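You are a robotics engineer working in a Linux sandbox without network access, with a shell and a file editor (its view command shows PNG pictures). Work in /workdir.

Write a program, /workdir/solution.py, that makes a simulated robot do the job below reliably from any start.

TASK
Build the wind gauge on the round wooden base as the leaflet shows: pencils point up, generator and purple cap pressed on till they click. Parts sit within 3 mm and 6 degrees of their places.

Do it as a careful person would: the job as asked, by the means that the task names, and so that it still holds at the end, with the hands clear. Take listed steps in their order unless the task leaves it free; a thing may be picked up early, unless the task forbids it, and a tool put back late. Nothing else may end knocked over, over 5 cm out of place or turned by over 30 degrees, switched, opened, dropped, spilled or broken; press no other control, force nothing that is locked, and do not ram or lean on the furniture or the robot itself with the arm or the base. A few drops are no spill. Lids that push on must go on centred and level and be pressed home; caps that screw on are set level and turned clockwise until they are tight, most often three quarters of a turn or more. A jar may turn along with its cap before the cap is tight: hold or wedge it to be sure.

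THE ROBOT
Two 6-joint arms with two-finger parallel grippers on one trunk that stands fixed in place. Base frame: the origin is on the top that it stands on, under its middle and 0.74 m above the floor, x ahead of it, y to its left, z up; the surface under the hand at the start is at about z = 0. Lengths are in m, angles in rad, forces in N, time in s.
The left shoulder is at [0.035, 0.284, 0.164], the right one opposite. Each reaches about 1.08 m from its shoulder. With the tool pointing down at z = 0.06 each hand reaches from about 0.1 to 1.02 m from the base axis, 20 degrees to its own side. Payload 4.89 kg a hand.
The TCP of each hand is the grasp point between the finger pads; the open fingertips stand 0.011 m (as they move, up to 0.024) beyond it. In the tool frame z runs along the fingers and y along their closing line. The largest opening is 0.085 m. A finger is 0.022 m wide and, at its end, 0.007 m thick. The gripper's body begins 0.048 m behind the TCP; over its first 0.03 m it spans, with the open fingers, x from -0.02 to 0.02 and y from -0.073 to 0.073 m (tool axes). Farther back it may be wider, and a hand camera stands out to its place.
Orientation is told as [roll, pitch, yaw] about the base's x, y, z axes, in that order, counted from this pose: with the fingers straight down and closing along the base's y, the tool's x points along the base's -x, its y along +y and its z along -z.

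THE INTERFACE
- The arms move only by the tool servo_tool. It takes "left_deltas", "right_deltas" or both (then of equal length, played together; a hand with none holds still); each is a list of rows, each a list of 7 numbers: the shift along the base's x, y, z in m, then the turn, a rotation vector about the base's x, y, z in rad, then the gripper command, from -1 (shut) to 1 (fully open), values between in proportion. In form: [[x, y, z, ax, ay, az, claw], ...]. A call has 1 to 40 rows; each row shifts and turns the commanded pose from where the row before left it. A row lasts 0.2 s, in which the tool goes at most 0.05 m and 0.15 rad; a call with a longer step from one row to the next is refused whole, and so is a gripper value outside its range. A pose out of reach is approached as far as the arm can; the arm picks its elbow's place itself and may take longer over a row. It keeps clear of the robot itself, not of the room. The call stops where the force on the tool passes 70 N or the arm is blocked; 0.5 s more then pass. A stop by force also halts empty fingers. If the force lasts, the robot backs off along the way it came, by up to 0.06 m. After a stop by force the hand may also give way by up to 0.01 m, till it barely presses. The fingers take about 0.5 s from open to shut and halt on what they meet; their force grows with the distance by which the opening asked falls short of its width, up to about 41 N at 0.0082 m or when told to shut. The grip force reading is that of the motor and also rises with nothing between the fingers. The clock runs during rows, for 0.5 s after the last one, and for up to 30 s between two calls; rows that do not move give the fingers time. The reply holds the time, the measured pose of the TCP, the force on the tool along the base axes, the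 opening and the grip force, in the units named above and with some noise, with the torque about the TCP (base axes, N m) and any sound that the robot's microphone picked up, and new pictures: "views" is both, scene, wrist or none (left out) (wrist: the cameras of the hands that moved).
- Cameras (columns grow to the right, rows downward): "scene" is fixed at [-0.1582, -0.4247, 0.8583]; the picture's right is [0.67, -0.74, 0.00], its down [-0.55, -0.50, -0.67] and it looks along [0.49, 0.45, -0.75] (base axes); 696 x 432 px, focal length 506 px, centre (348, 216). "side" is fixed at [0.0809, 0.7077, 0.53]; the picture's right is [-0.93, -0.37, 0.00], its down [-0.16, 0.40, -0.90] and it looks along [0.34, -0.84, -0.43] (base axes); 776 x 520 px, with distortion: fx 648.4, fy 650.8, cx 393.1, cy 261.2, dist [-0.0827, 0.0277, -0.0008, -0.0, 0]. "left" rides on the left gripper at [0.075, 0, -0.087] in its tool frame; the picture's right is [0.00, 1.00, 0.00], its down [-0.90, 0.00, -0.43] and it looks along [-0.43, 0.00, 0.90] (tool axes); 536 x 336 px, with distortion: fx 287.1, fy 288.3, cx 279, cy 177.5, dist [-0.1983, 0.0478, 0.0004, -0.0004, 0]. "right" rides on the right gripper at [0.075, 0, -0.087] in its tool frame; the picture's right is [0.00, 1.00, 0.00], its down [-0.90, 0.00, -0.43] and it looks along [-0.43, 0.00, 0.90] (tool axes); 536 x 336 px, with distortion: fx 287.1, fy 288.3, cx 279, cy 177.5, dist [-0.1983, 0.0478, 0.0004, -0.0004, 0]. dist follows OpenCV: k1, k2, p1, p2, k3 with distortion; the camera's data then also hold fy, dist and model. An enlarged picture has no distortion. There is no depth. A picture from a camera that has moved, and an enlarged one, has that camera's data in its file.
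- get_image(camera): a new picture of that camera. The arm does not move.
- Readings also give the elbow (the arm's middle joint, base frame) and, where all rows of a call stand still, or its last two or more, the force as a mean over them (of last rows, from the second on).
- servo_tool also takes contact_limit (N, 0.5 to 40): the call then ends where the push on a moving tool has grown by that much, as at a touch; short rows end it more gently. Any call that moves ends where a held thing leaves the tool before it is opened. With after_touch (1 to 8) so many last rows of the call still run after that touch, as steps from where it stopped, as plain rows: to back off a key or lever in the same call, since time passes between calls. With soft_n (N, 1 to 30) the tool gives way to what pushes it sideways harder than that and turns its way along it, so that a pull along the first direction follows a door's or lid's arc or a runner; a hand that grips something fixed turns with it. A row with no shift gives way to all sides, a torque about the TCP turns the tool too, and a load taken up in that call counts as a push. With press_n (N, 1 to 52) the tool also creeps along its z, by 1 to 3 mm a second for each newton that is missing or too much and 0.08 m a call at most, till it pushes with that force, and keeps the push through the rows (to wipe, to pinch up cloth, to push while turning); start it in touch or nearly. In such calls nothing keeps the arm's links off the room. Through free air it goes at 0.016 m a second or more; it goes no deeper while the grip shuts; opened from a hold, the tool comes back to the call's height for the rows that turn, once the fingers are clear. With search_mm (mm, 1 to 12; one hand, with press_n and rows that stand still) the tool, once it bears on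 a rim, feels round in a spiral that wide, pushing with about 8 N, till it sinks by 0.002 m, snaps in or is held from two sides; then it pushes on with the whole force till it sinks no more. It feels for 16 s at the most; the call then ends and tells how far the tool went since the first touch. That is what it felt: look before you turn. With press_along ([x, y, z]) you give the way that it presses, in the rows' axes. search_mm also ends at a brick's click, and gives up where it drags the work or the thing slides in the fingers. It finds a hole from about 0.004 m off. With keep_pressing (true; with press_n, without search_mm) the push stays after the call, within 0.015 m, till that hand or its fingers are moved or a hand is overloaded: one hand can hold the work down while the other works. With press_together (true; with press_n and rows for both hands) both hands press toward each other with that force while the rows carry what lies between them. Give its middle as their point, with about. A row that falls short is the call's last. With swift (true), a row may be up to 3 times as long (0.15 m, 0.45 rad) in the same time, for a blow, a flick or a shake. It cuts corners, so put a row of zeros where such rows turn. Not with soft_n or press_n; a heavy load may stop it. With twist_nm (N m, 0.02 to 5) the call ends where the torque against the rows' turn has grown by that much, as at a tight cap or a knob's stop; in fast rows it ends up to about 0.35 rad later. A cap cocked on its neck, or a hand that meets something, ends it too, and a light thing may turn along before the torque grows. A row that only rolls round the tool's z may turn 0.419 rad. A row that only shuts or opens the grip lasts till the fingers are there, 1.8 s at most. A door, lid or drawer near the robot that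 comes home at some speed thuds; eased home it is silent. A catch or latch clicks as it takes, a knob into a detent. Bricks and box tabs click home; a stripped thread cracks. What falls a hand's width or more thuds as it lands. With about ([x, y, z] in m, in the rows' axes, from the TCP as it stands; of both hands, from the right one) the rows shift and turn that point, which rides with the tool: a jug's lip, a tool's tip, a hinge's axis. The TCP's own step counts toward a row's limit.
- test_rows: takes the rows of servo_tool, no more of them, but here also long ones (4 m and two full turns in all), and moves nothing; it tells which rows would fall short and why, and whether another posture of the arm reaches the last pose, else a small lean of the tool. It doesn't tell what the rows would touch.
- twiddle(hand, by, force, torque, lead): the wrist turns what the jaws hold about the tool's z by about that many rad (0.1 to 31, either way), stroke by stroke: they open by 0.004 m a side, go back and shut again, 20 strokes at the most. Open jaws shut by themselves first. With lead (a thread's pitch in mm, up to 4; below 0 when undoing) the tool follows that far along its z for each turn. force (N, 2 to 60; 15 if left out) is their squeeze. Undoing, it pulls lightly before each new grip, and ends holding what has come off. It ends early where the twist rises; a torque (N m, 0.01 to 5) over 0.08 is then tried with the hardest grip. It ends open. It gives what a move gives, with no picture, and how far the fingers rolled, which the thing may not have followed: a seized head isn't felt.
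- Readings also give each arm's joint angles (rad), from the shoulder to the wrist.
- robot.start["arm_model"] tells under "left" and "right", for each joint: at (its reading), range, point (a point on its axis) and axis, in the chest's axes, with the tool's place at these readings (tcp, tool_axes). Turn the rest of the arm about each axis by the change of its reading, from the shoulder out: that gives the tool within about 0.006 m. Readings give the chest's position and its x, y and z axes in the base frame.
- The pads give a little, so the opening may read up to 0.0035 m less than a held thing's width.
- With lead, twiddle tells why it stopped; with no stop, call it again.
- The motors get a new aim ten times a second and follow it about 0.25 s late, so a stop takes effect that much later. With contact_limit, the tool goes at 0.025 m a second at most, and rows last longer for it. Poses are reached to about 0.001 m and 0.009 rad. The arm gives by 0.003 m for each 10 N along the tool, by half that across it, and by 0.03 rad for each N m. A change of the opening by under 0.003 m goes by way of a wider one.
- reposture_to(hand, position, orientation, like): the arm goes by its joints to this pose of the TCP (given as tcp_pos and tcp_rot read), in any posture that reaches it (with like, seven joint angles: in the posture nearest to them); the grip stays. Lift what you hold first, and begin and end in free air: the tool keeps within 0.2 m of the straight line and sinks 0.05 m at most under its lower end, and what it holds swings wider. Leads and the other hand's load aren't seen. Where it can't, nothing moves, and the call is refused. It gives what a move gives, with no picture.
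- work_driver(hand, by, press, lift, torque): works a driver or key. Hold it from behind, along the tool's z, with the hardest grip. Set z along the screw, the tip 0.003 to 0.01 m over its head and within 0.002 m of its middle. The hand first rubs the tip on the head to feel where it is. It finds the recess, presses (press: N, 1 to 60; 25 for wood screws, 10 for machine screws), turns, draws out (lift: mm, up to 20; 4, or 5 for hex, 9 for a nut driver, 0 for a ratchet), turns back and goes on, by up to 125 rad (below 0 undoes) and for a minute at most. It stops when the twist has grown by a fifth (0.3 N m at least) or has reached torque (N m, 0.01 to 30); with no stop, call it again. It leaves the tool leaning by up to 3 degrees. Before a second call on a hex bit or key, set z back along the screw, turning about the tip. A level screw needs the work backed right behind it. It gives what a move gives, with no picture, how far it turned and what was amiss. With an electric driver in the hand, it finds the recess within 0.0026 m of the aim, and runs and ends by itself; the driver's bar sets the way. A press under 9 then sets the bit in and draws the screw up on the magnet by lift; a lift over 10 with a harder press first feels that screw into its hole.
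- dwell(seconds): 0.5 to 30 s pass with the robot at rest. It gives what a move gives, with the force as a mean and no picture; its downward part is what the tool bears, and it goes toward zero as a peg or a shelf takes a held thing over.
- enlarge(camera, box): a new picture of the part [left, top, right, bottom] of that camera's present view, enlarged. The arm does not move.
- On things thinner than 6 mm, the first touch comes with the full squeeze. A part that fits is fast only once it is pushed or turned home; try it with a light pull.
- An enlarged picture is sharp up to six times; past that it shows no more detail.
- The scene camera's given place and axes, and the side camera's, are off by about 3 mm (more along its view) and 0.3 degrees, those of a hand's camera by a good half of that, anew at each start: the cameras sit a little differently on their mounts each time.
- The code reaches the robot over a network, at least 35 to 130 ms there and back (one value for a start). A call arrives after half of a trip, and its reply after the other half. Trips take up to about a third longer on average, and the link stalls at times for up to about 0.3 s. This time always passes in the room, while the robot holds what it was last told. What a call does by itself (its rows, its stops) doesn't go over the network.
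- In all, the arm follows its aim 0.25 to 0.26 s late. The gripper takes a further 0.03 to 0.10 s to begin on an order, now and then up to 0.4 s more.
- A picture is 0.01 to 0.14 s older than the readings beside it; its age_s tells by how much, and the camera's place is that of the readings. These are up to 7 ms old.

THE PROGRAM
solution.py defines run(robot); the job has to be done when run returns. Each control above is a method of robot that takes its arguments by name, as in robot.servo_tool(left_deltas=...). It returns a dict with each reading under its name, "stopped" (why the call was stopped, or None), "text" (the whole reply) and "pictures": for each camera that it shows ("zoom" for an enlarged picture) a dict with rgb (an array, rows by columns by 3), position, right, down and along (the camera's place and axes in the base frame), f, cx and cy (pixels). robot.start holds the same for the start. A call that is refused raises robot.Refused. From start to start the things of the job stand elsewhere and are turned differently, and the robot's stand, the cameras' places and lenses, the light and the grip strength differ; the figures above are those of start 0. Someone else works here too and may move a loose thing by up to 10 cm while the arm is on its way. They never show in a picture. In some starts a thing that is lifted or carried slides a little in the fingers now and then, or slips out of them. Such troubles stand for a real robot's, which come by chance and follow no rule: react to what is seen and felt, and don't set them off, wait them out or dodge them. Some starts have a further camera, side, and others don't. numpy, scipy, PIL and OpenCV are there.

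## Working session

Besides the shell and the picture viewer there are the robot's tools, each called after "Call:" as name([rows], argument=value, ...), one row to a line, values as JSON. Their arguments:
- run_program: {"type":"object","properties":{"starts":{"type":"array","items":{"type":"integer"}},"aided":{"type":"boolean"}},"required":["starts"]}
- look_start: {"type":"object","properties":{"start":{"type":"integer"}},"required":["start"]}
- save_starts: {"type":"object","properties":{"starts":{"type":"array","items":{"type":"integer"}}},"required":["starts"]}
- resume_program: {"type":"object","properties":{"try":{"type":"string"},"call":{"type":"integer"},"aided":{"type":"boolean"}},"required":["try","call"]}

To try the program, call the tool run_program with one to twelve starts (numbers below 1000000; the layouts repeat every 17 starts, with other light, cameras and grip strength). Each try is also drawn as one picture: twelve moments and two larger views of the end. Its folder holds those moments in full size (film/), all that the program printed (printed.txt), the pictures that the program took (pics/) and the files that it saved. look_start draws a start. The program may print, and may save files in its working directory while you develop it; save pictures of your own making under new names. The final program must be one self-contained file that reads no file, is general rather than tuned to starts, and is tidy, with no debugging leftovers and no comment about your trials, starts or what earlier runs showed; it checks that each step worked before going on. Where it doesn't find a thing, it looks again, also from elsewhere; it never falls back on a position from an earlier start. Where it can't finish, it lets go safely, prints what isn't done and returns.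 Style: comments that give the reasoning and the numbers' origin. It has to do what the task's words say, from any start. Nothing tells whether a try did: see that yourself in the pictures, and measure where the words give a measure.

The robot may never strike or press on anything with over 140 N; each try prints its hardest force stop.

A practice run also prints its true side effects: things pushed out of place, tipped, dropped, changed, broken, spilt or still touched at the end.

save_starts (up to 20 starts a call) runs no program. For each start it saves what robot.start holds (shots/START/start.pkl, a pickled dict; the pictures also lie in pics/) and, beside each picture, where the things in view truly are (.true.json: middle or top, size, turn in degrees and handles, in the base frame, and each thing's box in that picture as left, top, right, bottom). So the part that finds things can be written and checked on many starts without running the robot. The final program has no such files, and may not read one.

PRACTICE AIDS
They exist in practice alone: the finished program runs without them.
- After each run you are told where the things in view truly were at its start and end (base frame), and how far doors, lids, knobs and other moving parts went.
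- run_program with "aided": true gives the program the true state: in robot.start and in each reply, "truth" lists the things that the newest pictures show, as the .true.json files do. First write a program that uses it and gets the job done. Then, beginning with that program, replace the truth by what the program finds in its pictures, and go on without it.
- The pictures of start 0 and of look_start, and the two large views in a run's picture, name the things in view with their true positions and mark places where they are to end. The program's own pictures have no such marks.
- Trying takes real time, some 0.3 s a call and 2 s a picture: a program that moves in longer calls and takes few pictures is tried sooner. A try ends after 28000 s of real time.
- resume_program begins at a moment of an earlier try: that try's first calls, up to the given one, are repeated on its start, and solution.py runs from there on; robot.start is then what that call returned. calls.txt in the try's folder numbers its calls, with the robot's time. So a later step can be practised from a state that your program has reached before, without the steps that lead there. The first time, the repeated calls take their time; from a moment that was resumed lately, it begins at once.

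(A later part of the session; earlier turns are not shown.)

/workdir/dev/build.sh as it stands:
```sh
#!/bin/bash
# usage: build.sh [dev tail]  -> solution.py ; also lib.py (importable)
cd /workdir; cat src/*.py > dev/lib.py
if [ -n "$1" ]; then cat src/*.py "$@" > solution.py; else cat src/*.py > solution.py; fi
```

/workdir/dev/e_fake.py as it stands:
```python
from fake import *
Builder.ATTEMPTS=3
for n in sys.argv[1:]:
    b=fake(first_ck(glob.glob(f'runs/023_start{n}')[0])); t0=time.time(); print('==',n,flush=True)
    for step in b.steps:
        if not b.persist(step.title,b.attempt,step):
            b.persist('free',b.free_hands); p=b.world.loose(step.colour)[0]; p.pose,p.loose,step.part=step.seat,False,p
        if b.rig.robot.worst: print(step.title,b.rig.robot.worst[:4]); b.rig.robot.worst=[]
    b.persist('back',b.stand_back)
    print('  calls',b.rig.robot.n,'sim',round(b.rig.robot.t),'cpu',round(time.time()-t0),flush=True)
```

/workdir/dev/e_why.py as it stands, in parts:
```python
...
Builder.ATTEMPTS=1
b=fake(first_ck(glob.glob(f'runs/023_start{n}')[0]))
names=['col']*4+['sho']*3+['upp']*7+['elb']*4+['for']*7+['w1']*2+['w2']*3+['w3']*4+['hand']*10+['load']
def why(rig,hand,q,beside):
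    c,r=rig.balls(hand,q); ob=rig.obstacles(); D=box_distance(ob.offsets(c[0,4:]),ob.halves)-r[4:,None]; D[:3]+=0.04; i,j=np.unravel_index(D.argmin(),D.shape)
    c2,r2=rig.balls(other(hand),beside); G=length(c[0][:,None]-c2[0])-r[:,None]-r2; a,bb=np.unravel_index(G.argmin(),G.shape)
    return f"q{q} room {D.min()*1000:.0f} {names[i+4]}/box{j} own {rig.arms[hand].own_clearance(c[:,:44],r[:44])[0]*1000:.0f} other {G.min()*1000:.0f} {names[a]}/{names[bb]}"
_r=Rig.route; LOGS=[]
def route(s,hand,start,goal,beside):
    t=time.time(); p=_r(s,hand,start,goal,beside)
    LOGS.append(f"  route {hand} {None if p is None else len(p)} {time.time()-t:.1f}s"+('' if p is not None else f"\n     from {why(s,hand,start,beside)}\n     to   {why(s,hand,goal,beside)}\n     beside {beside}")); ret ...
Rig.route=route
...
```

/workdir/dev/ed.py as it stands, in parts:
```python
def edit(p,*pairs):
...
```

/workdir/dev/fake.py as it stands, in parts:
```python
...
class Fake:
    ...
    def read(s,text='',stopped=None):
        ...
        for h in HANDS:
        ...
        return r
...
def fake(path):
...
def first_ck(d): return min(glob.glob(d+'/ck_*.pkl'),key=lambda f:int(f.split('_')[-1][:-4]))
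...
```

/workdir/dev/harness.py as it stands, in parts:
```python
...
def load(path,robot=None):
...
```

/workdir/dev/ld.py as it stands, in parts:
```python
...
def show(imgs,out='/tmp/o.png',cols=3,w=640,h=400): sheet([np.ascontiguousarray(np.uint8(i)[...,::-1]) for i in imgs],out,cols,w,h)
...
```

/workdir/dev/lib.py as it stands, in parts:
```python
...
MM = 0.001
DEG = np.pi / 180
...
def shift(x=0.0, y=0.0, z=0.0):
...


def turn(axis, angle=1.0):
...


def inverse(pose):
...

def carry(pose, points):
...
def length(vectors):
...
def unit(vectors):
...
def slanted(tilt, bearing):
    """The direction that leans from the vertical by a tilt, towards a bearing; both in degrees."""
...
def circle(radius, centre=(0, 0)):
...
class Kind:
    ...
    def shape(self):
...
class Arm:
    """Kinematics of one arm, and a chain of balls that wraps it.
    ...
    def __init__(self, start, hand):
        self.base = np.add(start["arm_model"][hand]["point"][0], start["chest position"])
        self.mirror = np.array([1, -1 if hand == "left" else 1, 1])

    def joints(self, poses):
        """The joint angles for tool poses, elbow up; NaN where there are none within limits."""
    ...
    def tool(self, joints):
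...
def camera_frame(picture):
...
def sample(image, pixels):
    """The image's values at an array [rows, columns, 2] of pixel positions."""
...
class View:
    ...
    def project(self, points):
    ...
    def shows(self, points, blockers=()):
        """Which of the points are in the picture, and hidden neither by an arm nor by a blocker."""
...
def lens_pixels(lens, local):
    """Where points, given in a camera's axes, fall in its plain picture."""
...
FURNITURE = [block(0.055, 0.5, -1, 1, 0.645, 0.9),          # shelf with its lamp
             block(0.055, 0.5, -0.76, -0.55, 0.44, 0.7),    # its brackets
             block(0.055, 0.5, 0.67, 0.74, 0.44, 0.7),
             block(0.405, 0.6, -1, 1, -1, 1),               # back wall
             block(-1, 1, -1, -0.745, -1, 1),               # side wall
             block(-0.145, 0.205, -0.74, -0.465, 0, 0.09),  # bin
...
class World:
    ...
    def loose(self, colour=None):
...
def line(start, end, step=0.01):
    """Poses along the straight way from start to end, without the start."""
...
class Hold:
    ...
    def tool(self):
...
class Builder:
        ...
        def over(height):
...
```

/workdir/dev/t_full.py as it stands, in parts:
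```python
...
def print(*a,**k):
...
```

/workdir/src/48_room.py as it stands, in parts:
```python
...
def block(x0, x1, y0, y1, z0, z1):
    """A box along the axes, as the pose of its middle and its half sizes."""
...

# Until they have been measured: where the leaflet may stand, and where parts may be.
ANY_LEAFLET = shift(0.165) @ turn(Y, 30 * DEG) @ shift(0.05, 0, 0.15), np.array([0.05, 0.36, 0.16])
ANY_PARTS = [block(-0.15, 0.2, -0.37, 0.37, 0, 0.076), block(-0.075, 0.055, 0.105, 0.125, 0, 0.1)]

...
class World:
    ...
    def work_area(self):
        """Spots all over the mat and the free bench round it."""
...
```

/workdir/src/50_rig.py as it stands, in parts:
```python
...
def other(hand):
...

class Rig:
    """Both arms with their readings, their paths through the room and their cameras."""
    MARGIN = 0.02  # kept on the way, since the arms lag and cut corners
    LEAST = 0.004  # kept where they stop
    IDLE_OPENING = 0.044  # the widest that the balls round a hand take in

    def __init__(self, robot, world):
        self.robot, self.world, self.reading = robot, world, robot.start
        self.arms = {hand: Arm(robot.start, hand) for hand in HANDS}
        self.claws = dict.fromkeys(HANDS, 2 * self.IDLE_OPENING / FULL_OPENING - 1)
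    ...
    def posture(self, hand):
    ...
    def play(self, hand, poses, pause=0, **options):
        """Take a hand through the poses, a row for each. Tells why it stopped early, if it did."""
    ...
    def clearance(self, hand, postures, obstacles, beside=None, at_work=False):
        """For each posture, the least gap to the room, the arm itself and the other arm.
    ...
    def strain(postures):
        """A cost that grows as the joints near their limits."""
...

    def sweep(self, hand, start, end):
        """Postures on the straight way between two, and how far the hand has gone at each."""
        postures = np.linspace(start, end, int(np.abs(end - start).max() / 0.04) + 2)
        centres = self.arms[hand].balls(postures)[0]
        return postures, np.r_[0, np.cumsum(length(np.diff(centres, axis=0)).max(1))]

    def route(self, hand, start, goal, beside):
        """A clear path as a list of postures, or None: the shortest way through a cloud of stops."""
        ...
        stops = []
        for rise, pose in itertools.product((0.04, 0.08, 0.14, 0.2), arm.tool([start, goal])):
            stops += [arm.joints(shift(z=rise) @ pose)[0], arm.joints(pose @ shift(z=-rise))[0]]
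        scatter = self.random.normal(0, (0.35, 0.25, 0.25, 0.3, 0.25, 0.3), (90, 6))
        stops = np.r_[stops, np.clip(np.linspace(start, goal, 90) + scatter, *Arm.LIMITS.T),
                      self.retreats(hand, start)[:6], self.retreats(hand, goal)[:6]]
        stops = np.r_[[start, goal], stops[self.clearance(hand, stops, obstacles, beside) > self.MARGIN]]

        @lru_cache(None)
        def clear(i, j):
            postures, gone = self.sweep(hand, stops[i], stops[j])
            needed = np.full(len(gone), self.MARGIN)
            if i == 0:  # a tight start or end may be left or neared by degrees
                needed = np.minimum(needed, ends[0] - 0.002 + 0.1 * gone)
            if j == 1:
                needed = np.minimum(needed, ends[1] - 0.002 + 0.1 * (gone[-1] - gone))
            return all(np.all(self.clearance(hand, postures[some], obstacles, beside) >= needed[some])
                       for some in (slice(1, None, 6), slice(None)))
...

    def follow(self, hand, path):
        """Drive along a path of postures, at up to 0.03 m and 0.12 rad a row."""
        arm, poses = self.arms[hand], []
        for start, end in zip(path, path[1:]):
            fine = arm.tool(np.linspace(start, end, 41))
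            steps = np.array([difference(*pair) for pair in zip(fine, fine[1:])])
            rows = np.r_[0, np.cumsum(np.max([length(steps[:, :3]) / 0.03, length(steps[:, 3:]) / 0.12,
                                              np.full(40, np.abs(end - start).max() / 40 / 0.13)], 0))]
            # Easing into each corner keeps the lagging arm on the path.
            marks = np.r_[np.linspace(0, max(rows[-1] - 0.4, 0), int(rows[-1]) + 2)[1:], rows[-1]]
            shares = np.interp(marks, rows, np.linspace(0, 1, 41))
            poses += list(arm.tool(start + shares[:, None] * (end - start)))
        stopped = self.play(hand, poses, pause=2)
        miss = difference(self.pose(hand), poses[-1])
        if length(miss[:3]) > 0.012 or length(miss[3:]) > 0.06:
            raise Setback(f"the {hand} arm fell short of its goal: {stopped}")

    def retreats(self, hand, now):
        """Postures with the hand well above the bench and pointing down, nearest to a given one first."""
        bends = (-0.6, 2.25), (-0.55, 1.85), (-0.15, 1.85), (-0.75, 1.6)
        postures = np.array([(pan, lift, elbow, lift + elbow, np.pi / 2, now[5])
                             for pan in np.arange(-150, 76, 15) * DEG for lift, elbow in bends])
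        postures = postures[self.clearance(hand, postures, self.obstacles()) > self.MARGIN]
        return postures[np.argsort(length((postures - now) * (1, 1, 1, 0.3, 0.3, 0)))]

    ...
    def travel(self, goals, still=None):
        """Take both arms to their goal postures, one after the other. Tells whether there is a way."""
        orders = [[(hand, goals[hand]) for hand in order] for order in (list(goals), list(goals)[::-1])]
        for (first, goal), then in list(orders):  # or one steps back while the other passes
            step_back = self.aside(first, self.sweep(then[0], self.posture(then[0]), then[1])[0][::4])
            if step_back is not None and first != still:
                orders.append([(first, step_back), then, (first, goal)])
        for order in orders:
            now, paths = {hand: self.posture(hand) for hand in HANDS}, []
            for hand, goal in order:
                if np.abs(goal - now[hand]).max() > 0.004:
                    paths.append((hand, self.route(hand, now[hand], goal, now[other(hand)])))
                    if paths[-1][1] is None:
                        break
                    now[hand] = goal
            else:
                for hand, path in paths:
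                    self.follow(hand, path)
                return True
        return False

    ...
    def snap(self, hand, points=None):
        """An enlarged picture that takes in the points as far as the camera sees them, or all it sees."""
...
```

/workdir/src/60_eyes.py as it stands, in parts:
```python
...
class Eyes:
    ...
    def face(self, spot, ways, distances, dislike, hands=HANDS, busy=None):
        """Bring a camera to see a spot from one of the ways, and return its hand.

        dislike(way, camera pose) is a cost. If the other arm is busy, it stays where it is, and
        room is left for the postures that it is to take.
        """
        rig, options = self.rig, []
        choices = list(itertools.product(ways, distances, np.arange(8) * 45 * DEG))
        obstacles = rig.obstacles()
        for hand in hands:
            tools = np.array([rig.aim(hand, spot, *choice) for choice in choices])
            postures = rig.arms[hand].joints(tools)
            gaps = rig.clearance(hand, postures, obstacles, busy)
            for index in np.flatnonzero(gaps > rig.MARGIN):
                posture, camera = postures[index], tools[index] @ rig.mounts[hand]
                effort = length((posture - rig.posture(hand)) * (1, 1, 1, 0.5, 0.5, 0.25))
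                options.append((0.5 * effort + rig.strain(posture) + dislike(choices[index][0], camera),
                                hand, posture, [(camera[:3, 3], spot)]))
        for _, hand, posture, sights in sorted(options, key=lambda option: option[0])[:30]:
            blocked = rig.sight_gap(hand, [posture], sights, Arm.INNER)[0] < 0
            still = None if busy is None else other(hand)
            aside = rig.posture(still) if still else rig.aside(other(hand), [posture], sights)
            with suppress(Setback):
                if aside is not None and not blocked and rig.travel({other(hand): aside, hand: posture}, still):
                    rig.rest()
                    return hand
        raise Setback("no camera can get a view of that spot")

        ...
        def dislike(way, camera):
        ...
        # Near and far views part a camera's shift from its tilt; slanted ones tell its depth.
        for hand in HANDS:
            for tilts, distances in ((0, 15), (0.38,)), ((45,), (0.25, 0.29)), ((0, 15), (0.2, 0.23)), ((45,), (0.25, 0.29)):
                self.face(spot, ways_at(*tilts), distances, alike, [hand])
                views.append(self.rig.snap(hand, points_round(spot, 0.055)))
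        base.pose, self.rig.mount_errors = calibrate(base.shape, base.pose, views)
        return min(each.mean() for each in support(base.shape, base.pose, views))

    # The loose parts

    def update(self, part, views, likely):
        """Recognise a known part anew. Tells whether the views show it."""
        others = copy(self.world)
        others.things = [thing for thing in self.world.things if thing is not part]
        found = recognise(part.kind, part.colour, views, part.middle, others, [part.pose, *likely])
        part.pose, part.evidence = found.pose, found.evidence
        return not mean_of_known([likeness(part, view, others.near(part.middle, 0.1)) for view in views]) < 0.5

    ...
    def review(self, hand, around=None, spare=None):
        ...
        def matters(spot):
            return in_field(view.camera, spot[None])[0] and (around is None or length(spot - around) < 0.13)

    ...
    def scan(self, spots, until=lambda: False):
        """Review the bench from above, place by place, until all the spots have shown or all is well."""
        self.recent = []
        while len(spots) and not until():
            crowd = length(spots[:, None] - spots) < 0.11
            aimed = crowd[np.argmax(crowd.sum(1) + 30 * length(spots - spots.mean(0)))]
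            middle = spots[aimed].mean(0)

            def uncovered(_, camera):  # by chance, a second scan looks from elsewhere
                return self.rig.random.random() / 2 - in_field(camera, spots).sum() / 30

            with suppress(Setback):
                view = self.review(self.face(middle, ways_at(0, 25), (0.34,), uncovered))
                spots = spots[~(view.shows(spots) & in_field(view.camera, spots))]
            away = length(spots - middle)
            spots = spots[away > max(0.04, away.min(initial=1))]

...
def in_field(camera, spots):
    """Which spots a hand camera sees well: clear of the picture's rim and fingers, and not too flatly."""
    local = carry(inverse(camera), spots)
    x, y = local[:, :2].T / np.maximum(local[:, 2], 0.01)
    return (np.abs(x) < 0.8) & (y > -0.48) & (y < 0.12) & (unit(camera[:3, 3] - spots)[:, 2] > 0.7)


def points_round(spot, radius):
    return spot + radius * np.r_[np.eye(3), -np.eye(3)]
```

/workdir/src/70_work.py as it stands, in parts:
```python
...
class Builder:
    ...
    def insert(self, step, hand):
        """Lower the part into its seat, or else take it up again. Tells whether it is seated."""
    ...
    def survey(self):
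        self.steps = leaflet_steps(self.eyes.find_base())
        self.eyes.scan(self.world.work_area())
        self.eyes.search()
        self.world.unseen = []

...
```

```bash
cd /workdir; cat > /tmp/ed1.py <<'E'
from ed import edit
edit('src/50_rig.py',
(('    def sweep(self, hand, start, end):','    def follow(self, hand, path):'),
'''    def route(self, hand, start, goal, beside, margin):
        """A clear path as a list of postures, or None. Trees of paths grow from both ends till they meet."""
        arm, obstacles, ends = self.arms[hand], self.obstacles(), np.array([start, goal])
        if self.clearance(hand, goal, obstacles, beside, at_work=True)[0] < 0:
            return None
        gaps = self.clearance(hand, ends, obstacles, beside)

        def advance(origin, target):
            """How far the straight way is clear. A tight end may be left or neared by degrees."""
            postures = sweep(origin, target)
            needed = np.min(gaps - 0.002 + 0.1 * effort(postures[:, None] - ends), 1, initial=margin)
            for first in range(1, len(postures), 16):
                some = slice(first, first + 16)
                blocked = self.clearance(hand, postures[some], obstacles, beside) < needed[some]
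                if blocked.any():
                    return postures[max(first + np.argmax(blocked) - 2, 0)]
            return target

        def grow(tree, target):
            path = tree[np.argmin(effort([path[-1] for path in tree] - target))]
            tree.append([*path, advance(path[-1], target)])
            return tree[-1]

        lifts = [arm.joints(lifted) for rise in (0.05, 0.15) for lifted in
                 (shift(z=rise) @ arm.tool(ends), arm.tool(ends) @ shift(z=-rise))]
        trees, targets = ([[start]], [[goal]]), [*ends, *np.concatenate(lifts)]
        for count in range(self.PATIENCE):
            mine, theirs = trees[count % 2], trees[1 - count % 2]
            target = targets[count] if count < len(targets) else np.nan * start
            if np.isnan(target).any():
                target = mine[self.random.integers(len(mine))][-1] + self.random.normal(0, 0.4, 6)
            paths = [grow(mine, np.clip(target, *Arm.LIMITS.T))]
            paths.insert(1 - count % 2, grow(theirs, paths[0][-1]))
            if paths[0][-1] is paths[1][-1]:
                path, short = paths[0] + paths[1][-2::-1], [start]
                while path:  # skip the stops that aren't needed
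                    skip = next((i for i in range(len(path) - 1, 0, -1) if advance(short[-1], path[i]) is path[i]), 0)
                    short, path = [*short, path[skip]], path[skip + 1:]
                return short
        return None

'''),
('''class Rig:
''','''def sweep(start, end):
    """Postures on the straight way between two."""
    return np.linspace(start, end, int(effort(end - start) / 0.018) + 2)


def effort(changes):
    """Roughly how far the hand goes for changes of the joints: each counts by its lever."""
    return length(changes * np.array([0.6, 0.6, 0.5, 0.3, 0.25, 0.1]))


class Rig:
    PATIENCE = 150
'''),
('self.sweep(then[0], self.posture(then[0]), then[1])[0][::4]','sweep(self.posture(then[0]), then[1])[::4]'),
('for order in orders:','for margin, order in itertools.product((self.MARGIN, 2 * self.LEAST), orders):'),
('self.route(hand, now[hand], goal, now[other(hand)])','self.route(hand, now[hand], goal, now[other(hand)], margin)'),
('postures[np.argsort(length((postures - now) * (1, 1, 1, 0.3, 0.3, 0)))]','postures[np.argsort(effort(postures - now))]'),
('''            # Easing into each corner keeps the lagging arm on the path.
            marks = np.r_[np.linspace(0, max(rows[-1] - 0.4, 0), int(rows[-1]) + 2)[1:], rows[-1]]
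''','''            # Two rows at rest in each corner let the lagging arm catch up.
            marks = np.r_[np.linspace(0, rows[-1], int(rows[-1]) + 2)[1:], rows[-1], rows[-1]]
'''),
('stopped = self.play(hand, poses, pause=2)','stopped = self.play(hand, poses)'),
)
edit('src/60_eyes.py',
('''                effort = length((posture - rig.posture(hand)) * (1, 1, 1, 0.5, 0.5, 0.25))
                options.append((0.5 * effort + rig.strain(posture) + dislike(choices[index][0], camera),
                                hand, posture, [(camera[:3, 3], spot)]))''',
'''                cost = effort(posture - rig.posture(hand)) + rig.strain(posture) + dislike(choices[index][0], camera)
                options.append((cost, hand, posture, [(camera[:3, 3], spot)]))'''),
('''    # The loose parts
''','''    def find_leaflet(self):
        """Measure where the leaflet stands. Failing that, all of its possible places stay barred."""
        spot = self.world.foot + (0.24, 0, 0.12)
        spots = np.concatenate([np.linspace(spot + rise - 0.3 * Y, spot + rise + 0.3 * Y, 7)
                                for rise in np.outer((-1, 0, 1), (0.07, 0, 0.12))])
        ways = [slanted(tilt, bearing) for tilt in (35, 45, 55) for bearing in (165, 180, 195)]
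        with suppress(Setback):
            hand = self.face(spot, ways, (0.42, 0.48), lambda _, camera: -in_field(camera, spots).sum() / 2)
            score, pose = leaflet_sighting(self.rig.snap(hand), self.world.foot)
            if score > 0.7:  # a clear view gives over 0.9
                self.world.leaflet = pose @ LEAFLET[0], LEAFLET[1]

    # The loose parts
'''),
('''    """Which spots a hand camera sees well: clear of the picture's rim and fingers, and not too flatly."""''',
'''    """Which spots a hand camera sees well: clear of the picture's rim and of the fingers."""'''),
('''(y > -0.48) & (y < 0.12) & (unit(camera[:3, 3] - spots)[:, 2] > 0.7)''','''(y > -0.48) & (y < 0.12)


def in_plan(camera, spots):
    """Which spots of the bench it sees so, and not too flatly."""
    return in_field(camera, spots) & (unit(camera[:3, 3] - spots)[:, 2] > 0.7)'''),
('return in_field(view.camera, spot[None])[0]','return in_plan(view.camera, spot[None])[0]'),
('self.rig.random.random() / 2 - in_field(camera, spots)','self.rig.random.random() / 2 - in_plan(camera, spots)'),
('view.shows(spots) & in_field(view.camera, spots)','view.shows(spots) & in_plan(view.camera, spots)'),
)
edit('src/46_finding.py',
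('''@lru_cache(None)
def aspects(kind):''','''def leaflet_sighting(view, foot):
    """The sheet's pose from the foot at which it is brightest against all round it, and a score up to 1."""
    rim = np.array([(0, *pair) for along in np.linspace(-0.9, 0.9, 12) for end in (-1, 1)
                    for pair in ((along, end), (end, along))])
    shifts = np.mgrid[0.145:0.2:0.003, -0.15:0.15:0.004, :1].reshape(3, -1).T
    light, found = view.rgb.sum(2), []
    for yaw in np.arange(-8, 9) * DEG:
        pose = turn(Z, yaw) @ SHEET[0]
        inside, outside = (sample(light, view.project(foot + shifts[:, None] + carry(pose, points))[0])
                           for points in (rim * SHEET[1] + side * np.trunc(rim) for side in (-3 * MM, 3 * MM)))
        scores = np.clip(10 * (inside - outside) / (inside + 30), -1, 1).mean(1)
        found.append((scores.max(), shift(*shifts[scores.argmax()]) @ pose))
    return max(found, key=lambda entry: entry[0])


@lru_cache(None)
def aspects(kind):'''))
edit('src/48_room.py',
(('''

# Until they have been measured''','ANY_PARTS ='),'''
# The leaflet is an A3 sheet that leans back by 30 degrees, here from the bench under its lower
# edge. From the sheet's middle, the box that holds it and its prop, with 6 mm to spare.
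SHEET = shift(z=0.006) @ turn(Y, 30 * DEG) @ shift(z=0.1485), np.array([0, 0.21, 0.1485])
LEAFLET = shift(0.08), SHEET[1] + (0.086, 0.006, 0.006)

# Until they have been measured: where the leaflet may stand, and where parts may be.
ANY_LEAFLET = shift(0.15) @ SHEET[0] @ LEAFLET[0], LEAFLET[1] + (0, 0.13, 0.01)
'''))
edit('src/70_work.py',('''        self.eyes.scan(self.world.work_area())
''','''        self.eyes.find_leaflet()
        self.eyes.scan(self.world.work_area())
'''))
E
cat dev/ed.py; dev/py /tmp/ed1.py; sed -n 20,36p src/48_room.py; grep -n "^dev\|^ *cat\|python" dev/build.sh
```

```text
def edit(p,*pairs):
    p='/workdir/'+p; s=open(p).read()
    for a,b in pairs:
        if isinstance(a,tuple):
            i=s.index(a[0]); j=s.index(a[1],i) if a[1] else len(s); s=s[:i]+b+s[j:]
        else:
            assert s.count(a)==1,(p,a,s.count(a)); s=s.replace(a,b)
    open(p,'w').write(s)
             block(0.055, 0.5, -0.76, -0.55, 0.44, 0.7),    # its brackets
             block(0.055, 0.5, 0.67, 0.74, 0.44, 0.7),
             block(0.405, 0.6, -1, 1, -1, 1),               # back wall
             block(-1, 1, -1, -0.745, -1, 1),               # side wall
             block(-0.145, 0.205, -0.74, -0.465, 0, 0.09),  # bin
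             block(-0.155, 0.07, 0.347, 0.74, 0, 0.03),     # tray
             block(-0.13, 0.05, 0.42, 0.72, 0, 0.06),       # the cloths in it
             block(0.17, 0.4, 0.45, 0.74, 0, 0.08),         # goggles
             block(0.2, 0.4, -0.74, -0.55, 0, 0.025)]       # calculator

# The leaflet is an A3 sheet that leans back by 30 degrees, here from the bench under its lower
# edge. From the sheet's middle, the box that holds it and its prop, with 6 mm to spare.
SHEET = shift(z=0.006) @ turn(Y, 30 * DEG) @ shift(z=0.1485), np.array([0, 0.21, 0.1485])
LEAFLET = shift(0.08), SHEET[1] + (0.086, 0.006, 0.006)

# Until they have been measured: where the leaflet may stand, and where parts may be.
ANY_LEAFLET = shift(0.15) @ SHEET[0] @ LEAFLET[0], LEAFLET[1] + (0, 0.13, 0.01)
```

```bash
cd /workdir; dev/build.sh; cat >> dev/fake.py <<'E'
import json
def true_leaflet(n):
    n=int(n)%17
    tr=[t for f in glob.glob(f'/workdir/shots/{n}/pics/*true.json') for t in (lambda j:j if isinstance(j,list) else j['things'])(json.load(open(f))) if 'leaflet' in t['name']]
    return (tr[0]['centre'],tr[0]['yaw']+90) if tr else {11:([0.55,0.14,0],-2),5:([0.596,0.266,0],4)}.get(n)
def start_of(n):
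    d=glob.glob(f'/workdir/runs/023_start{n}') or glob.glob(f'/workdir/runs/019_start{n}')
    b=fake(first_ck(d[0])); w=b.world; t=true_leaflet(n)
    if t:
        pose=shift(*(np.array(t[0])*(1,1,0)-w.foot))@turn(Z,t[1]*DEG)@shift(-0.0965)@SHEET[0]; w.leaflet=pose@LEAFLET[0],LEAFLET[1]
    else: w.leaflet=ANY_LEAFLET; print('no leaflet')
    return b
E
sed -i "s#b=fake(first_ck(glob.glob(f'runs/023_start{n}')\[0\]))#b=start_of(n)#" dev/e_fake.py dev/e_why.py
sed -i 's/def route(s,hand,start,goal,beside):/def route(s,hand,start,goal,beside,m):/; s/_r(s,hand,start,goal,beside)/_r(s,hand,start,goal,beside,m)/; s/route {hand} /route {hand} {m} /' dev/e_why.py
ls runs/019_start0/ck_* | head -3
(timeout 500 dev/py dev/e_fake.py 18 22 27 > /tmp/f1.txt 2>&1 &) ; timeout 500 dev/py dev/e_fake.py 28 33 9 > /tmp/f2.txt 2>&1; cat /tmp/f1.txt /tmp/f2.txt
```

```text
runs/019_start0/ck_1012.pkl
runs/019_start0/ck_166.pkl
runs/019_start0/ck_212.pkl
== 18
pencil 3: there is no clear way for the right hand
pencil 3 ['limit', 'limit']
hub ['limit']
scoop 1: there is no clear way for the left hand
scoop 1: there is no clear way for the left hand
scoop 1: there is no clear way for the left hand
  calls 404 sim 1006 cpu 129
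== 22
pencil 3 ['limit', 'limit']
sleeve 1: there is no clear way for the right hand
scoop 1 ['limit']
scoop 4: the scoop had to be moved to get a grip on it
back: the right arm fell short of its goal: out of reach
  calls 438 sim 1099 cpu 176
== 27
sleeve 2: no camera can get a view of that spot
scoop 2: the hands cannot meet
scoop 2 ['limit']
scoop 4: the scoop had to be moved to get a grip on it
  calls 468 sim 1160 cpu 123
== 28
```

```bash
cd /workdir; sed -i 's/np.clip(target, \*Arm.LIMITS.T)/np.clip(target, *(Arm.LIMITS + (0.1, -0.1)).T)/' src/50_rig.py; dev/build.sh; (timeout 280 dev/py dev/e_why.py 28 'pencil 1' 1 > /tmp/f1.txt 2>&1 &) ; timeout 280 dev/py dev/e_why.py 18 'scoop 1' 1 > /tmp/f2.txt 2>&1; cat /tmp/f2.txt | cut -c1-150; cat /tmp/f1.txt | cut -c1-150
```

```text
TRAVEL failed go pick
  route right 0.02 None 0.7s
     from q[0.91 0.45 1.82 2.24 2.25 0.97] room 39 hand/box34 own 70 other 146 w3/upp
     to   q[ 0.   -0.55  1.85  1.3   1.57  0.97] room 23 hand/box4 own 99 other 365 sho/sho
     beside [-0.26 -0.15  1.85  1.7   1.57  1.1 ]
  route left 0.02 None 0.0s
     from q[-0.26 -0.15  1.85  1.7   1.57  1.1 ] room 34 w3/box3 own 110 other 146 upp/w3
     to   q[ 0.69  0.25  2.13  2.63  1.69 -2.61] room 18 hand/box34 own 110 other -87 w2/w3
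     beside [0.91 0.45 1.82 2.24 2.25 0.97]
  route right 0.02 None 0.8s
     from q[0.91 0.45 1.82 2.24 2.25 0.97] room 39 hand/box34 own 70 other 146 w3/upp
     to   q[ 0.   -0.55  1.85  1.3   1.57  0.97] room 23 hand/box4 own 99 other 365 sho/sho
     beside [-0.26 -0.15  1.85  1.7   1.57  1.1 ]
  route right 0.02 None 0.8s
     from q[0.91 0.45 1.82 2.24 2.25 0.97] room 39 hand/box34 own 70 other 146 w3/upp
     to   q[ 0.   -0.55  1.85  1.3   1.57  0.97] room 23 hand/box4 own 99 other 365 sho/sho
     beside [-0.26 -0.15  1.85  1.7   1.57  1.1 ]
  route right 0.008 None 0.8s
     from q[0.91 0.45 1.82 2.24 2.25 0.97] room 39 hand/box34 own 70 other 146 w3/upp
     to   q[ 0.   -0.55  1.85  1.3   1.57  0.97] room 23 hand/box4 own 99 other 365 sho/sho
     beside [-0.26 -0.15  1.85  1.7   1.57  1.1 ]
  route left 0.008 None 0.0s
     from q[-0.26 -0.15  1.85  1.7   1.57  1.1 ] room 34 w3/box3 own 110 other 146 upp/w3
     to   q[ 0.69  0.25  2.13  2.63  1.69 -2.61] room 18 hand/box34 own 110 other -87 w2/w3
     beside [0.91 0.45 1.82 2.24 2.25 0.97]
  route right 0.008 None 0.8s
     from q[0.91 0.45 1.82 2.24 2.25 0.97] room 39 hand/box34 own 70 other 146 w3/upp
     to   q[ 0.   -0.55  1.85  1.3   1.57  0.97] room 23 hand/box4 own 99 other 365 sho/sho
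     beside [-0.26 -0.15  1.85  1.7   1.57  1.1 ]
  route right 0.008 None 0.7s
     from q[0.91 0.45 1.82 2.24 2.25 0.97] room 39 hand/box34 own 70 other 146 w3/upp
     to   q[ 0.   -0.55  1.85  1.3   1.57  0.97] room 23 hand/box4 own 99 other 365 sho/sho
     beside [-0.26 -0.15  1.85  1.7   1.57  1.1 ]
scoop 1: there is no clear way for the left hand
```

```bash
cd /workdir; cat > dev/e_r1.py <<'E'
from fake import *
exec(open('dev/e_why.py').read().split("b=start_of(n)")[1].split('_r=Rig.route')[0])
b=start_of(18); rig=b.rig; w=b.world
for st in b.steps[:9]:
    p=w.loose(st.colour)[0]; p.pose,p.loose,st.part=st.seat,False,p
a=np.array([0.91,0.45,1.82,2.24,2.25,0.97]); g=np.array([0.,-0.55,1.85,1.3,1.57,0.97]); bes=np.array([-0.26,-0.15,1.85,1.7,1.57,1.1])
for q in np.linspace(a,g,12): print(why(rig,'right',q,bes),rig.arms['right'].tool(q)[0,:3,3])
for P in 150,600,2000:
    Rig.PATIENCE=P; t=time.time(); p=rig.route('right',a,g,bes,0.008); print(P,None if p is None else np.array(p),time.time()-t)
E
dev/py dev/e_r1.py
```

```text
q[0.91 0.45 1.82 2.24 2.25 0.97] room 39 hand/box34 own 70 other 145 w3/upp [0.43 0.03 0.1 ]
q[0.83 0.36 1.82 2.15 2.19 0.97] room 74 hand/box34 own 74 other 191 w3/hand [ 0.45 -0.01  0.14]
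q[0.74 0.27 1.83 2.07 2.13 0.97] room 94 hand/box13 own 78 other 207 w3/hand [ 0.46 -0.04  0.17]
q[0.66 0.18 1.83 1.98 2.06 0.97] room 75 elb/box7 own 81 other 240 w3/hand [ 0.46 -0.08  0.2 ]
q[0.58 0.09 1.83 1.9  2.   0.97] room 50 elb/box7 own 84 other 285 w3/hand [ 0.46 -0.12  0.23]
q[ 0.5  -0.    1.83  1.81  1.94  0.97] room 14 w1/box4 own 87 other 334 w3/hand [ 0.45 -0.15  0.26]
q[ 0.41 -0.1   1.84  1.73  1.88  0.97] room -26 w1/box4 own 89 other 354 w2/elb [ 0.44 -0.19  0.29]
q[ 0.33 -0.19  1.84  1.64  1.82  0.97] room -45 w1/box4 own 92 other 370 elb/elb [ 0.42 -0.22  0.31]
q[ 0.25 -0.28  1.84  1.56  1.76  0.97] room -18 w1/box4 own 94 other 374 sho/sho [ 0.4  -0.24  0.34]
q[ 0.17 -0.37  1.84  1.47  1.69  0.97] room -21 w3/box3 own 96 other 369 sho/sho [ 0.37 -0.26  0.36]
q[ 0.08 -0.46  1.85  1.39  1.63  0.97] room -4 w3/box3 own 97 other 366 sho/sho [ 0.35 -0.28  0.37]
q[ 0.   -0.55  1.85  1.3   1.57  0.97] room 23 hand/box4 own 99 other 365 sho/sho [ 0.32 -0.29  0.39]
150 [[ 0.91  0.45  1.82  2.24  2.25  0.97]
 [ 0.06 -0.18  2.5   1.4   2.66  0.98]
 [-0.24 -0.83  1.68  0.39  1.47  1.24]
 [ 0.   -0.55  1.85  1.3   1.57  0.97]] 0.41248345375061035
600 [[ 0.91  0.45  1.82  2.24  2.25  0.97]
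 [ 0.91  0.02  2.15  1.56  1.9  -0.38]
 [ 0.08 -0.01  2.23  1.39  1.32  0.96]
 [ 0.01 -0.09  2.32  1.39  1.34  1.01]
 [ 0.07 -0.68  2.17  1.51  1.81  1.14]
 [ 0.   -0.55  1.85  1.3   1.57  0.97]] 0.6674189567565918
2000 [[ 0.91  0.45  1.82  2.24  2.25  0.97]
 [ 0.29 -0.12  2.27  1.48  2.15  0.53]
 [ 0.01 -0.55  2.27  1.79  1.33  0.89]
 [ 0.   -0.55  1.85  1.3   1.57  0.97]] 0.8489406108856201
```

```bash
cd /workdir; cat > dev/e_shelf.py <<'E'
from ld import *
import json
ims=[]
for n in range(17):
    st=pickle.load(open(f'shots/{n}/start.pkl','rb'))
    tr=[t for f in glob.glob(f'shots/{n}/pics/*true.json') for t in (lambda j:j if isinstance(j,list) else j['things'])(json.load(open(f))) if 'tower base' in t['name']]
    foot=np.array(tr[0]['centre'])*(1,1,0) if tr else np.array([0.285,0.205,0])
    for name in ('scene','side'):
        if name not in st['pictures']: continue
        p=st['pictures'][name]; C=inverse(camera_frame(p)); img=p['rgb'].copy(); cnt=0
        for k,(pose,half) in enumerate(FURNITURE[:3]):
            g=np.array(list(itertools.product(np.linspace(-1,1,25),repeat=3))); g=g[(np.abs(g)==1).sum(1)>=2]
            loc=carry(C,carry(pose,g*half)+foot); px=lens_pixels(p,loc); ok=(loc[:,2]>0.05)&np.all((px>0)&(px<img.shape[1::-1]),1)
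            if k: cnt+=ok.sum()
            for q in px[ok]: cv2.circle(img,tuple(np.int32(q)),1,[(255,0,255),(255,0,0),(0,255,0)][k],-1)
        ims.append((cnt,n,name,img))
ims.sort(key=lambda e:-e[0]); print([e[:3] for e in ims[:6]])
show([e[3] for e in ims[:4]],cols=2,w=760,h=500)
E
dev/py dev/e_shelf.py
```

```text
[(np.int64(568), 5, 'side'), (np.int64(568), 6, 'side'), (np.int64(204), 10, 'side'), (np.int64(158), 8, 'side'), (np.int64(146), 14, 'side'), (np.int64(116), 9, 'side')]
```

View /tmp/o.png

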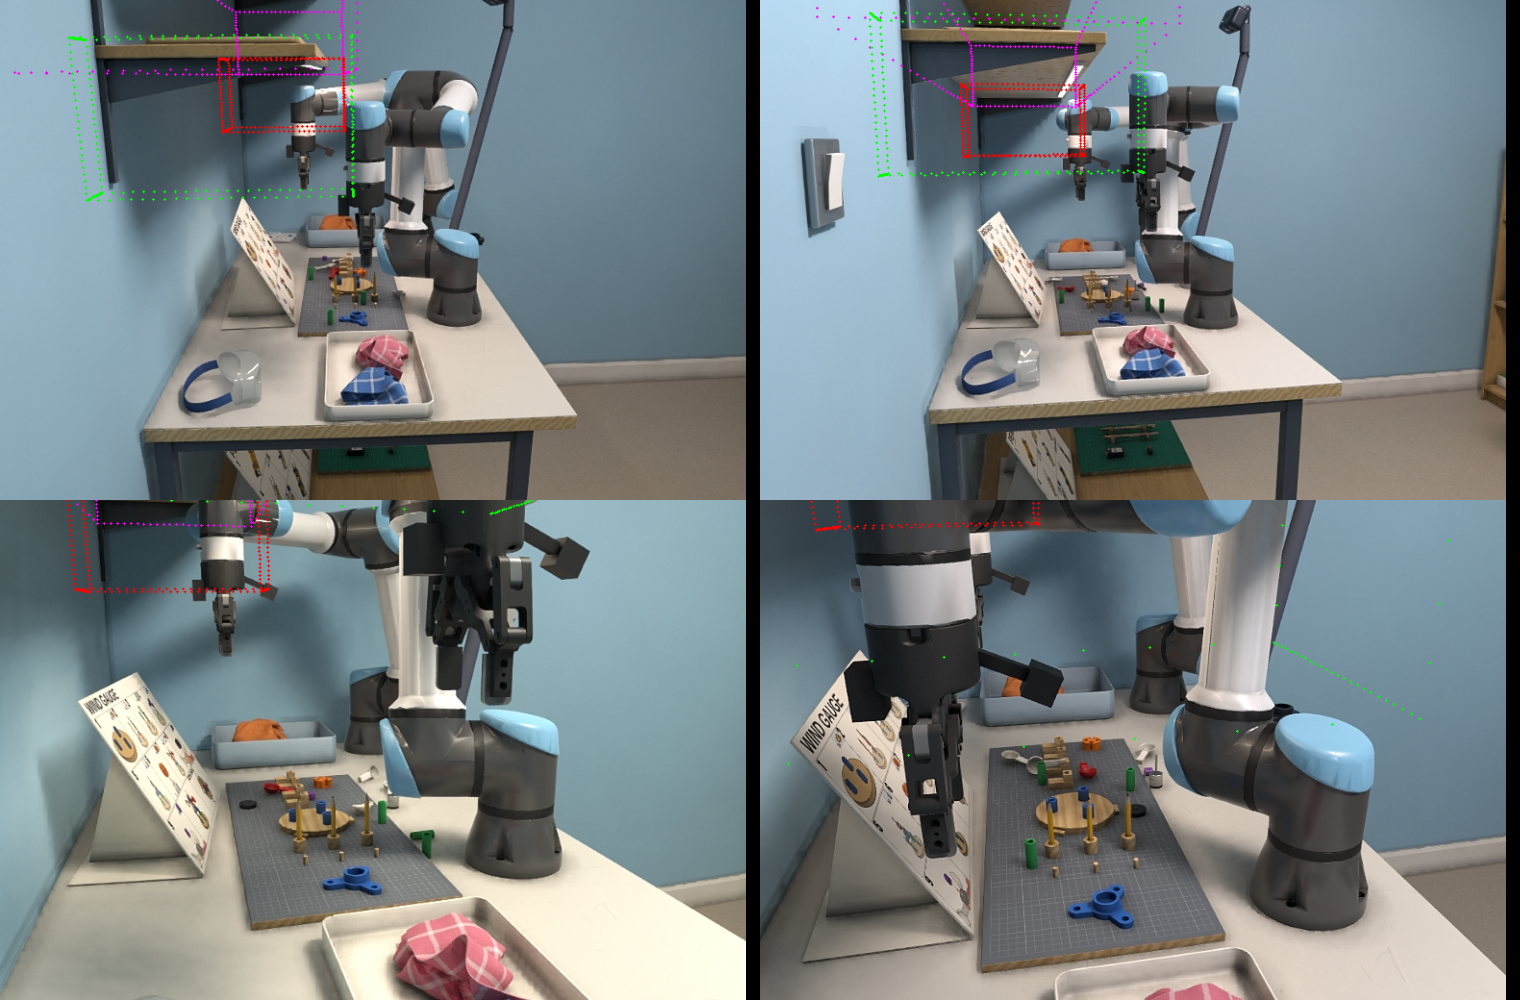

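```bash
cd /workdir; cat > dev/e_shelf2.py <<'E'
from ld import *
ims=[]
for n,box in ((5,(80,0,380,200)),(6,(130,0,430,200))):
    st=pickle.load(open(f'shots/{n}/start.pkl','rb')); p=st['pictures']['side']
    im=cv2.resize(p['rgb'][box[1]:box[3],box[0]:box[2]],None,fx=3,fy=3,interpolation=cv2.INTER_CUBIC)
    im=np.uint8(255*(im/255)**0.6)
    for x in range(box[0],box[2],20): cv2.putText(im,str(x),((x-box[0])*3,595),0,0.4,(255,255,0),1); cv2.line(im,((x-box[0])*3,570),((x-box[0])*3,580),(255,255,0))
    for y in range(20,200,20): cv2.putText(im,'- '+str(y),(0,y*3+4),0,0.4,(255,255,0),1)
    ims.append(im); print(p['position'])
show(ims,cols=2,w=900,h=600)
E
dev/py dev/e_shelf2.py
```

```text
[0.36 1.98 0.64]
[0.53 2.02 0.49]
```

View /tmp/o.png

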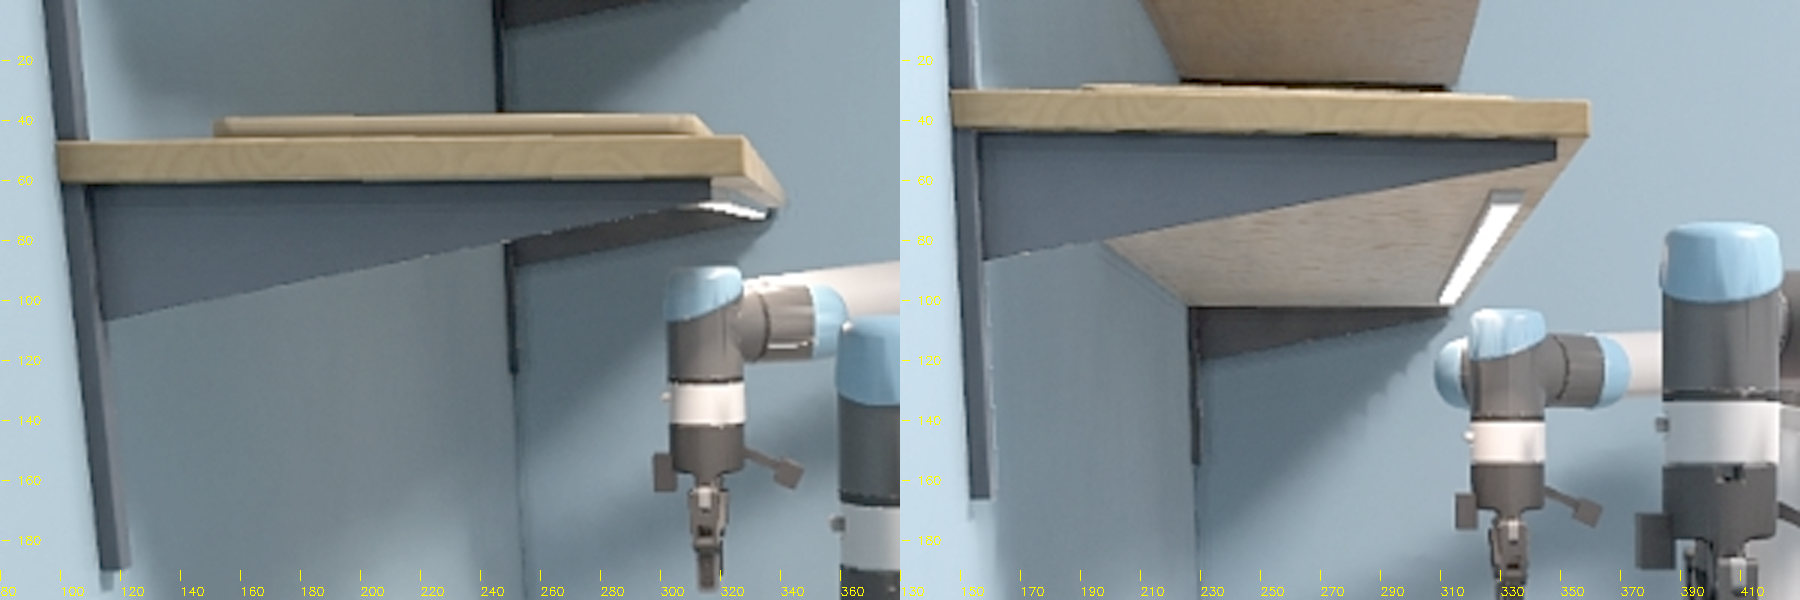

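```bash
cd /workdir; cat > dev/e_shelf3.py <<'E'
from ld import *
from scipy.optimize import least_squares
import json
P={n:pickle.load(open(f'shots/{n}/start.pkl','rb'))['pictures']['side'] for n in (5,6)}
F={n:np.array([t for f in glob.glob(f'shots/{n}/pics/*true.json') for t in (lambda j:j if isinstance(j,list) else j['things'])(json.load(open(f))) if 'tower base' in t['name']][0]['centre'])*(1,1,0) for n in (5,6)}; print(F)
obs={'ntip':((316.5,67),(348.5,53)),'nroot':((115,107),(158.5,87)),'ftip':((337,73),(312,104)),'froot':((252,88.5),(230,119.5)),'corner':((328,59),(359,45.5)),'rail':((123,189.5),(160,166))}
for k,o in obs.items():
    r=least_squares(lambda x:np.concatenate([lens_pixels(P[n],carry(inverse(camera_frame(P[n])),x+F[n]))-px for n,px in zip((5,6),o)]),[0.2,0,0.6]); print(k,r.x*1000,r.fun)
E
dev/py dev/e_shelf3.py
```

```text
Traceback (most recent call last):
  File "/workdir/dev/e_shelf3.py", line 5, in <module>
    F={n:np.array([t for f in glob.glob(f'shots/{n}/pics/*true.json') for t in (lambda j:j if isinstance(j,list) else j['things'])(json.load(open(f))) if 'tower base' in t['name']][0]['centre'])*(1,1,0) for n in (5,6)}; print(F)
                  ~~~~~~~~~~~~~~~~~~~~~~~~~~~~~~~~~~~~~~~~~~~~~~~~~~~~~~~~~~~~~~~~~~~~~~~~~~~~~~~~~~~~~~~~~~~~~~~~~~~~~~~~~~~~~~~~~~~~~~~~~~~~~~~~~~~~~~~~~~~~~~~~~~~~~~~~~~~~~~~~~~^^^
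IndexError: list index out of range
```

```bash
cd /workdir; sed -i "s/^F=.*/F={n:start_foot(k) for n,k in ((5,22),(6,23))}; print(F)/; s/^from ld import \*/from fake import *\nstart_foot=lambda k: start_of(k).world.foot/" dev/e_shelf3.py; dev/py dev/e_shelf3.py
```

```text
no leaflet
{5: array([0.34, 0.21, 0.  ]), 6: array([0.34, 0.15, 0.  ])}
ntip [ 82.53 718.82 654.92] [ 0.16  0.18 -0.17 -0.2 ]
nroot [402.85 713.55 596.68] [ 0.4   0.48 -0.4  -0.53]
ftip [  82.   -765.51  660.78] [-0.31 -0.35  0.32  0.37]
froot [ 405.48 -789.41  603.55] [ 0.16  0.19 -0.16 -0.2 ]
corner [ 64.42 722.07 667.12] [ 0.02  0.03 -0.02 -0.03]
rail [408.36 701.79 463.7 ] [-0.07 -0.07  0.07  0.08]
```

```bash
cd /workdir; cat > /tmp/ed1.py <<'E'
from ed import edit
edit('src/48_room.py',
('block(0.055, 0.5, -0.76, -0.55, 0.44, 0.7),    # its brackets','block(0.07, 0.5, -0.76, -0.69, 0.59, 0.7),     # its brackets'),
('block(0.055, 0.5, 0.67, 0.74, 0.44, 0.7),','block(0.07, 0.5, 0.69, 0.74, 0.59, 0.7),'),
('block(0.405, 0.6, -1, 1, -1, 1),               # back wall','block(0.4, 0.6, -1, 1, -1, 1),                 # back wall'))
edit('src/50_rig.py',
(('        lifts = [arm','            paths = [grow'),'''        # The first targets are the other end, the ends lifted, and the ends tucked in; then chance takes over.
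        tools, trees = arm.tool(ends), ([[start]], [[goal]])
        targets = np.concatenate([ends[::-1]] + [
            arm.joints(lifted) for rise in (0.05, 0.15) for lifted in (shift(z=rise) @ tools, tools @ shift(z=-rise))]
            + [[upright(end[0], *bend, end[5]) for end in ends] for bend in TUCKS])
        for count in range(400 if margin < self.MARGIN else 100):
            mine, theirs = trees[count % 2], trees[1 - count % 2]
            target = targets[count] if count < len(targets) else np.nan * start
            if np.isnan(target).any():
                target = self.random.normal(mine[self.random.integers(len(mine))][-1], 0.4)
'''),
('''    PATIENCE = 150
''',''),
('''class Rig:
''','''TUCKS = (-0.6, 2.25), (-0.3, 2.3), (-0.55, 1.85), (-0.15, 1.85)  # shoulder and elbow, the hand 0.2 to 0.4 m up


def upright(pan, lift, elbow, roll):
    """The posture in which the hand points down."""
    return np.array([pan, lift, elbow, lift + elbow, np.pi / 2, roll])


class Rig:
'''),
(('        bends = (-0.6','        return postures[np.argsort(effort'),
'''        postures = np.array([upright(pan * DEG, *bend, now[5]) for pan in range(-150, 76, 15) for bend in TUCKS])
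        postures = postures[self.clearance(hand, postures, self.obstacles()) > 1.5 * self.MARGIN]
'''))
E
dev/py /tmp/ed1.py; dev/build.sh; cat > dev/fk <<'E'
#!/bin/bash
# run the offline simulator on starts, two at a time
cd /workdir; printf '%s\n' "$@" | xargs -P2 -I{} sh -c 'timeout ${T:-250} dev/py dev/e_fake.py {} > /tmp/fk_{}.txt 2>&1'
for n in "$@"; do cut -c1-120 /tmp/fk_$n.txt | tail -12; done
E
chmod +x dev/fk; dev/fk 18 22 27 28
```

```text
deck: there is no clear way for the left hand
deck: there is no clear way for the left hand
generator: there is no clear way for the left hand
generator: there is no clear way for the left hand
generator: there is no clear way for the left hand
scoop 3: there is no clear way for the left hand
scoop 3: there is no clear way for the left hand
scoop 3: there is no clear way for the left hand
scoop 4: there is no clear way for the left hand
scoop 4: there is no clear way for the left hand
scoop 4: there is no clear way for the left hand
  calls 335 sim 750 cpu 67
deck: there is no clear way for the left hand
deck: there is no clear way for the left hand
generator: there is no clear way for the left hand
generator: there is no clear way for the left hand
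generator: there is no clear way for the left hand
scoop 1: there is no clear way for the left hand
scoop 1: there is no clear way for the left hand
scoop 1: there is no clear way for the left hand
scoop 4: the scoop had to be moved to get a grip on it
scoop 4: there is no clear way for the left hand
scoop 4: there is no clear way for the left hand
  calls 328 sim 731 cpu 66
scoop 1: there is no clear way for the left hand
scoop 1: there is no clear way for the left hand
scoop 2: there is no clear way for the left hand
scoop 2: there is no clear way for the left hand
scoop 2: there is no clear way for the left hand
scoop 3: there is no clear way for the left hand
scoop 3: there is no clear way for the left hand
scoop 3: there is no clear way for the left hand
scoop 4: there is no clear way for the left hand
scoop 4: there is no clear way for the left hand
scoop 4: there is no clear way for the left hand
  calls 365 sim 889 cpu 99
free: there is no place to lay the scoop down
free: there is no place to lay the scoop down
scoop 4: there is no place to lay the scoop down
scoop 4: there is no place to lay the scoop down
scoop 4: there is no place to lay the scoop down
free: there is no place to lay the scoop down
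free: there is no place to lay the scoop down
free: there is no place to lay the scoop down
disc: there is no clear way for the left hand
disc: there is no clear way for the left hand
disc: there is no clear way for the left hand
  calls 301 sim 690 cpu 55
```

```bash
cd /workdir; head -4 /tmp/fk_18.txt /tmp/fk_28.txt; timeout 280 dev/py dev/e_why.py 18 'deck' 1 2>&1 | cut -c1-150 | head -30
```

```text
==> /tmp/fk_18.txt <==
== 18
deck: there is no clear way for the left hand
deck: there is no clear way for the left hand
deck: there is no clear way for the left hand

==> /tmp/fk_28.txt <==
== 28
deck: there is no clear way for the left hand
deck: there is no clear way for the left hand
deck: there is no clear way for the left hand
no aside right [-0.52 -0.22  2.44  2.    1.7  -0.5 ]
deck: there is no clear way for the left hand
```

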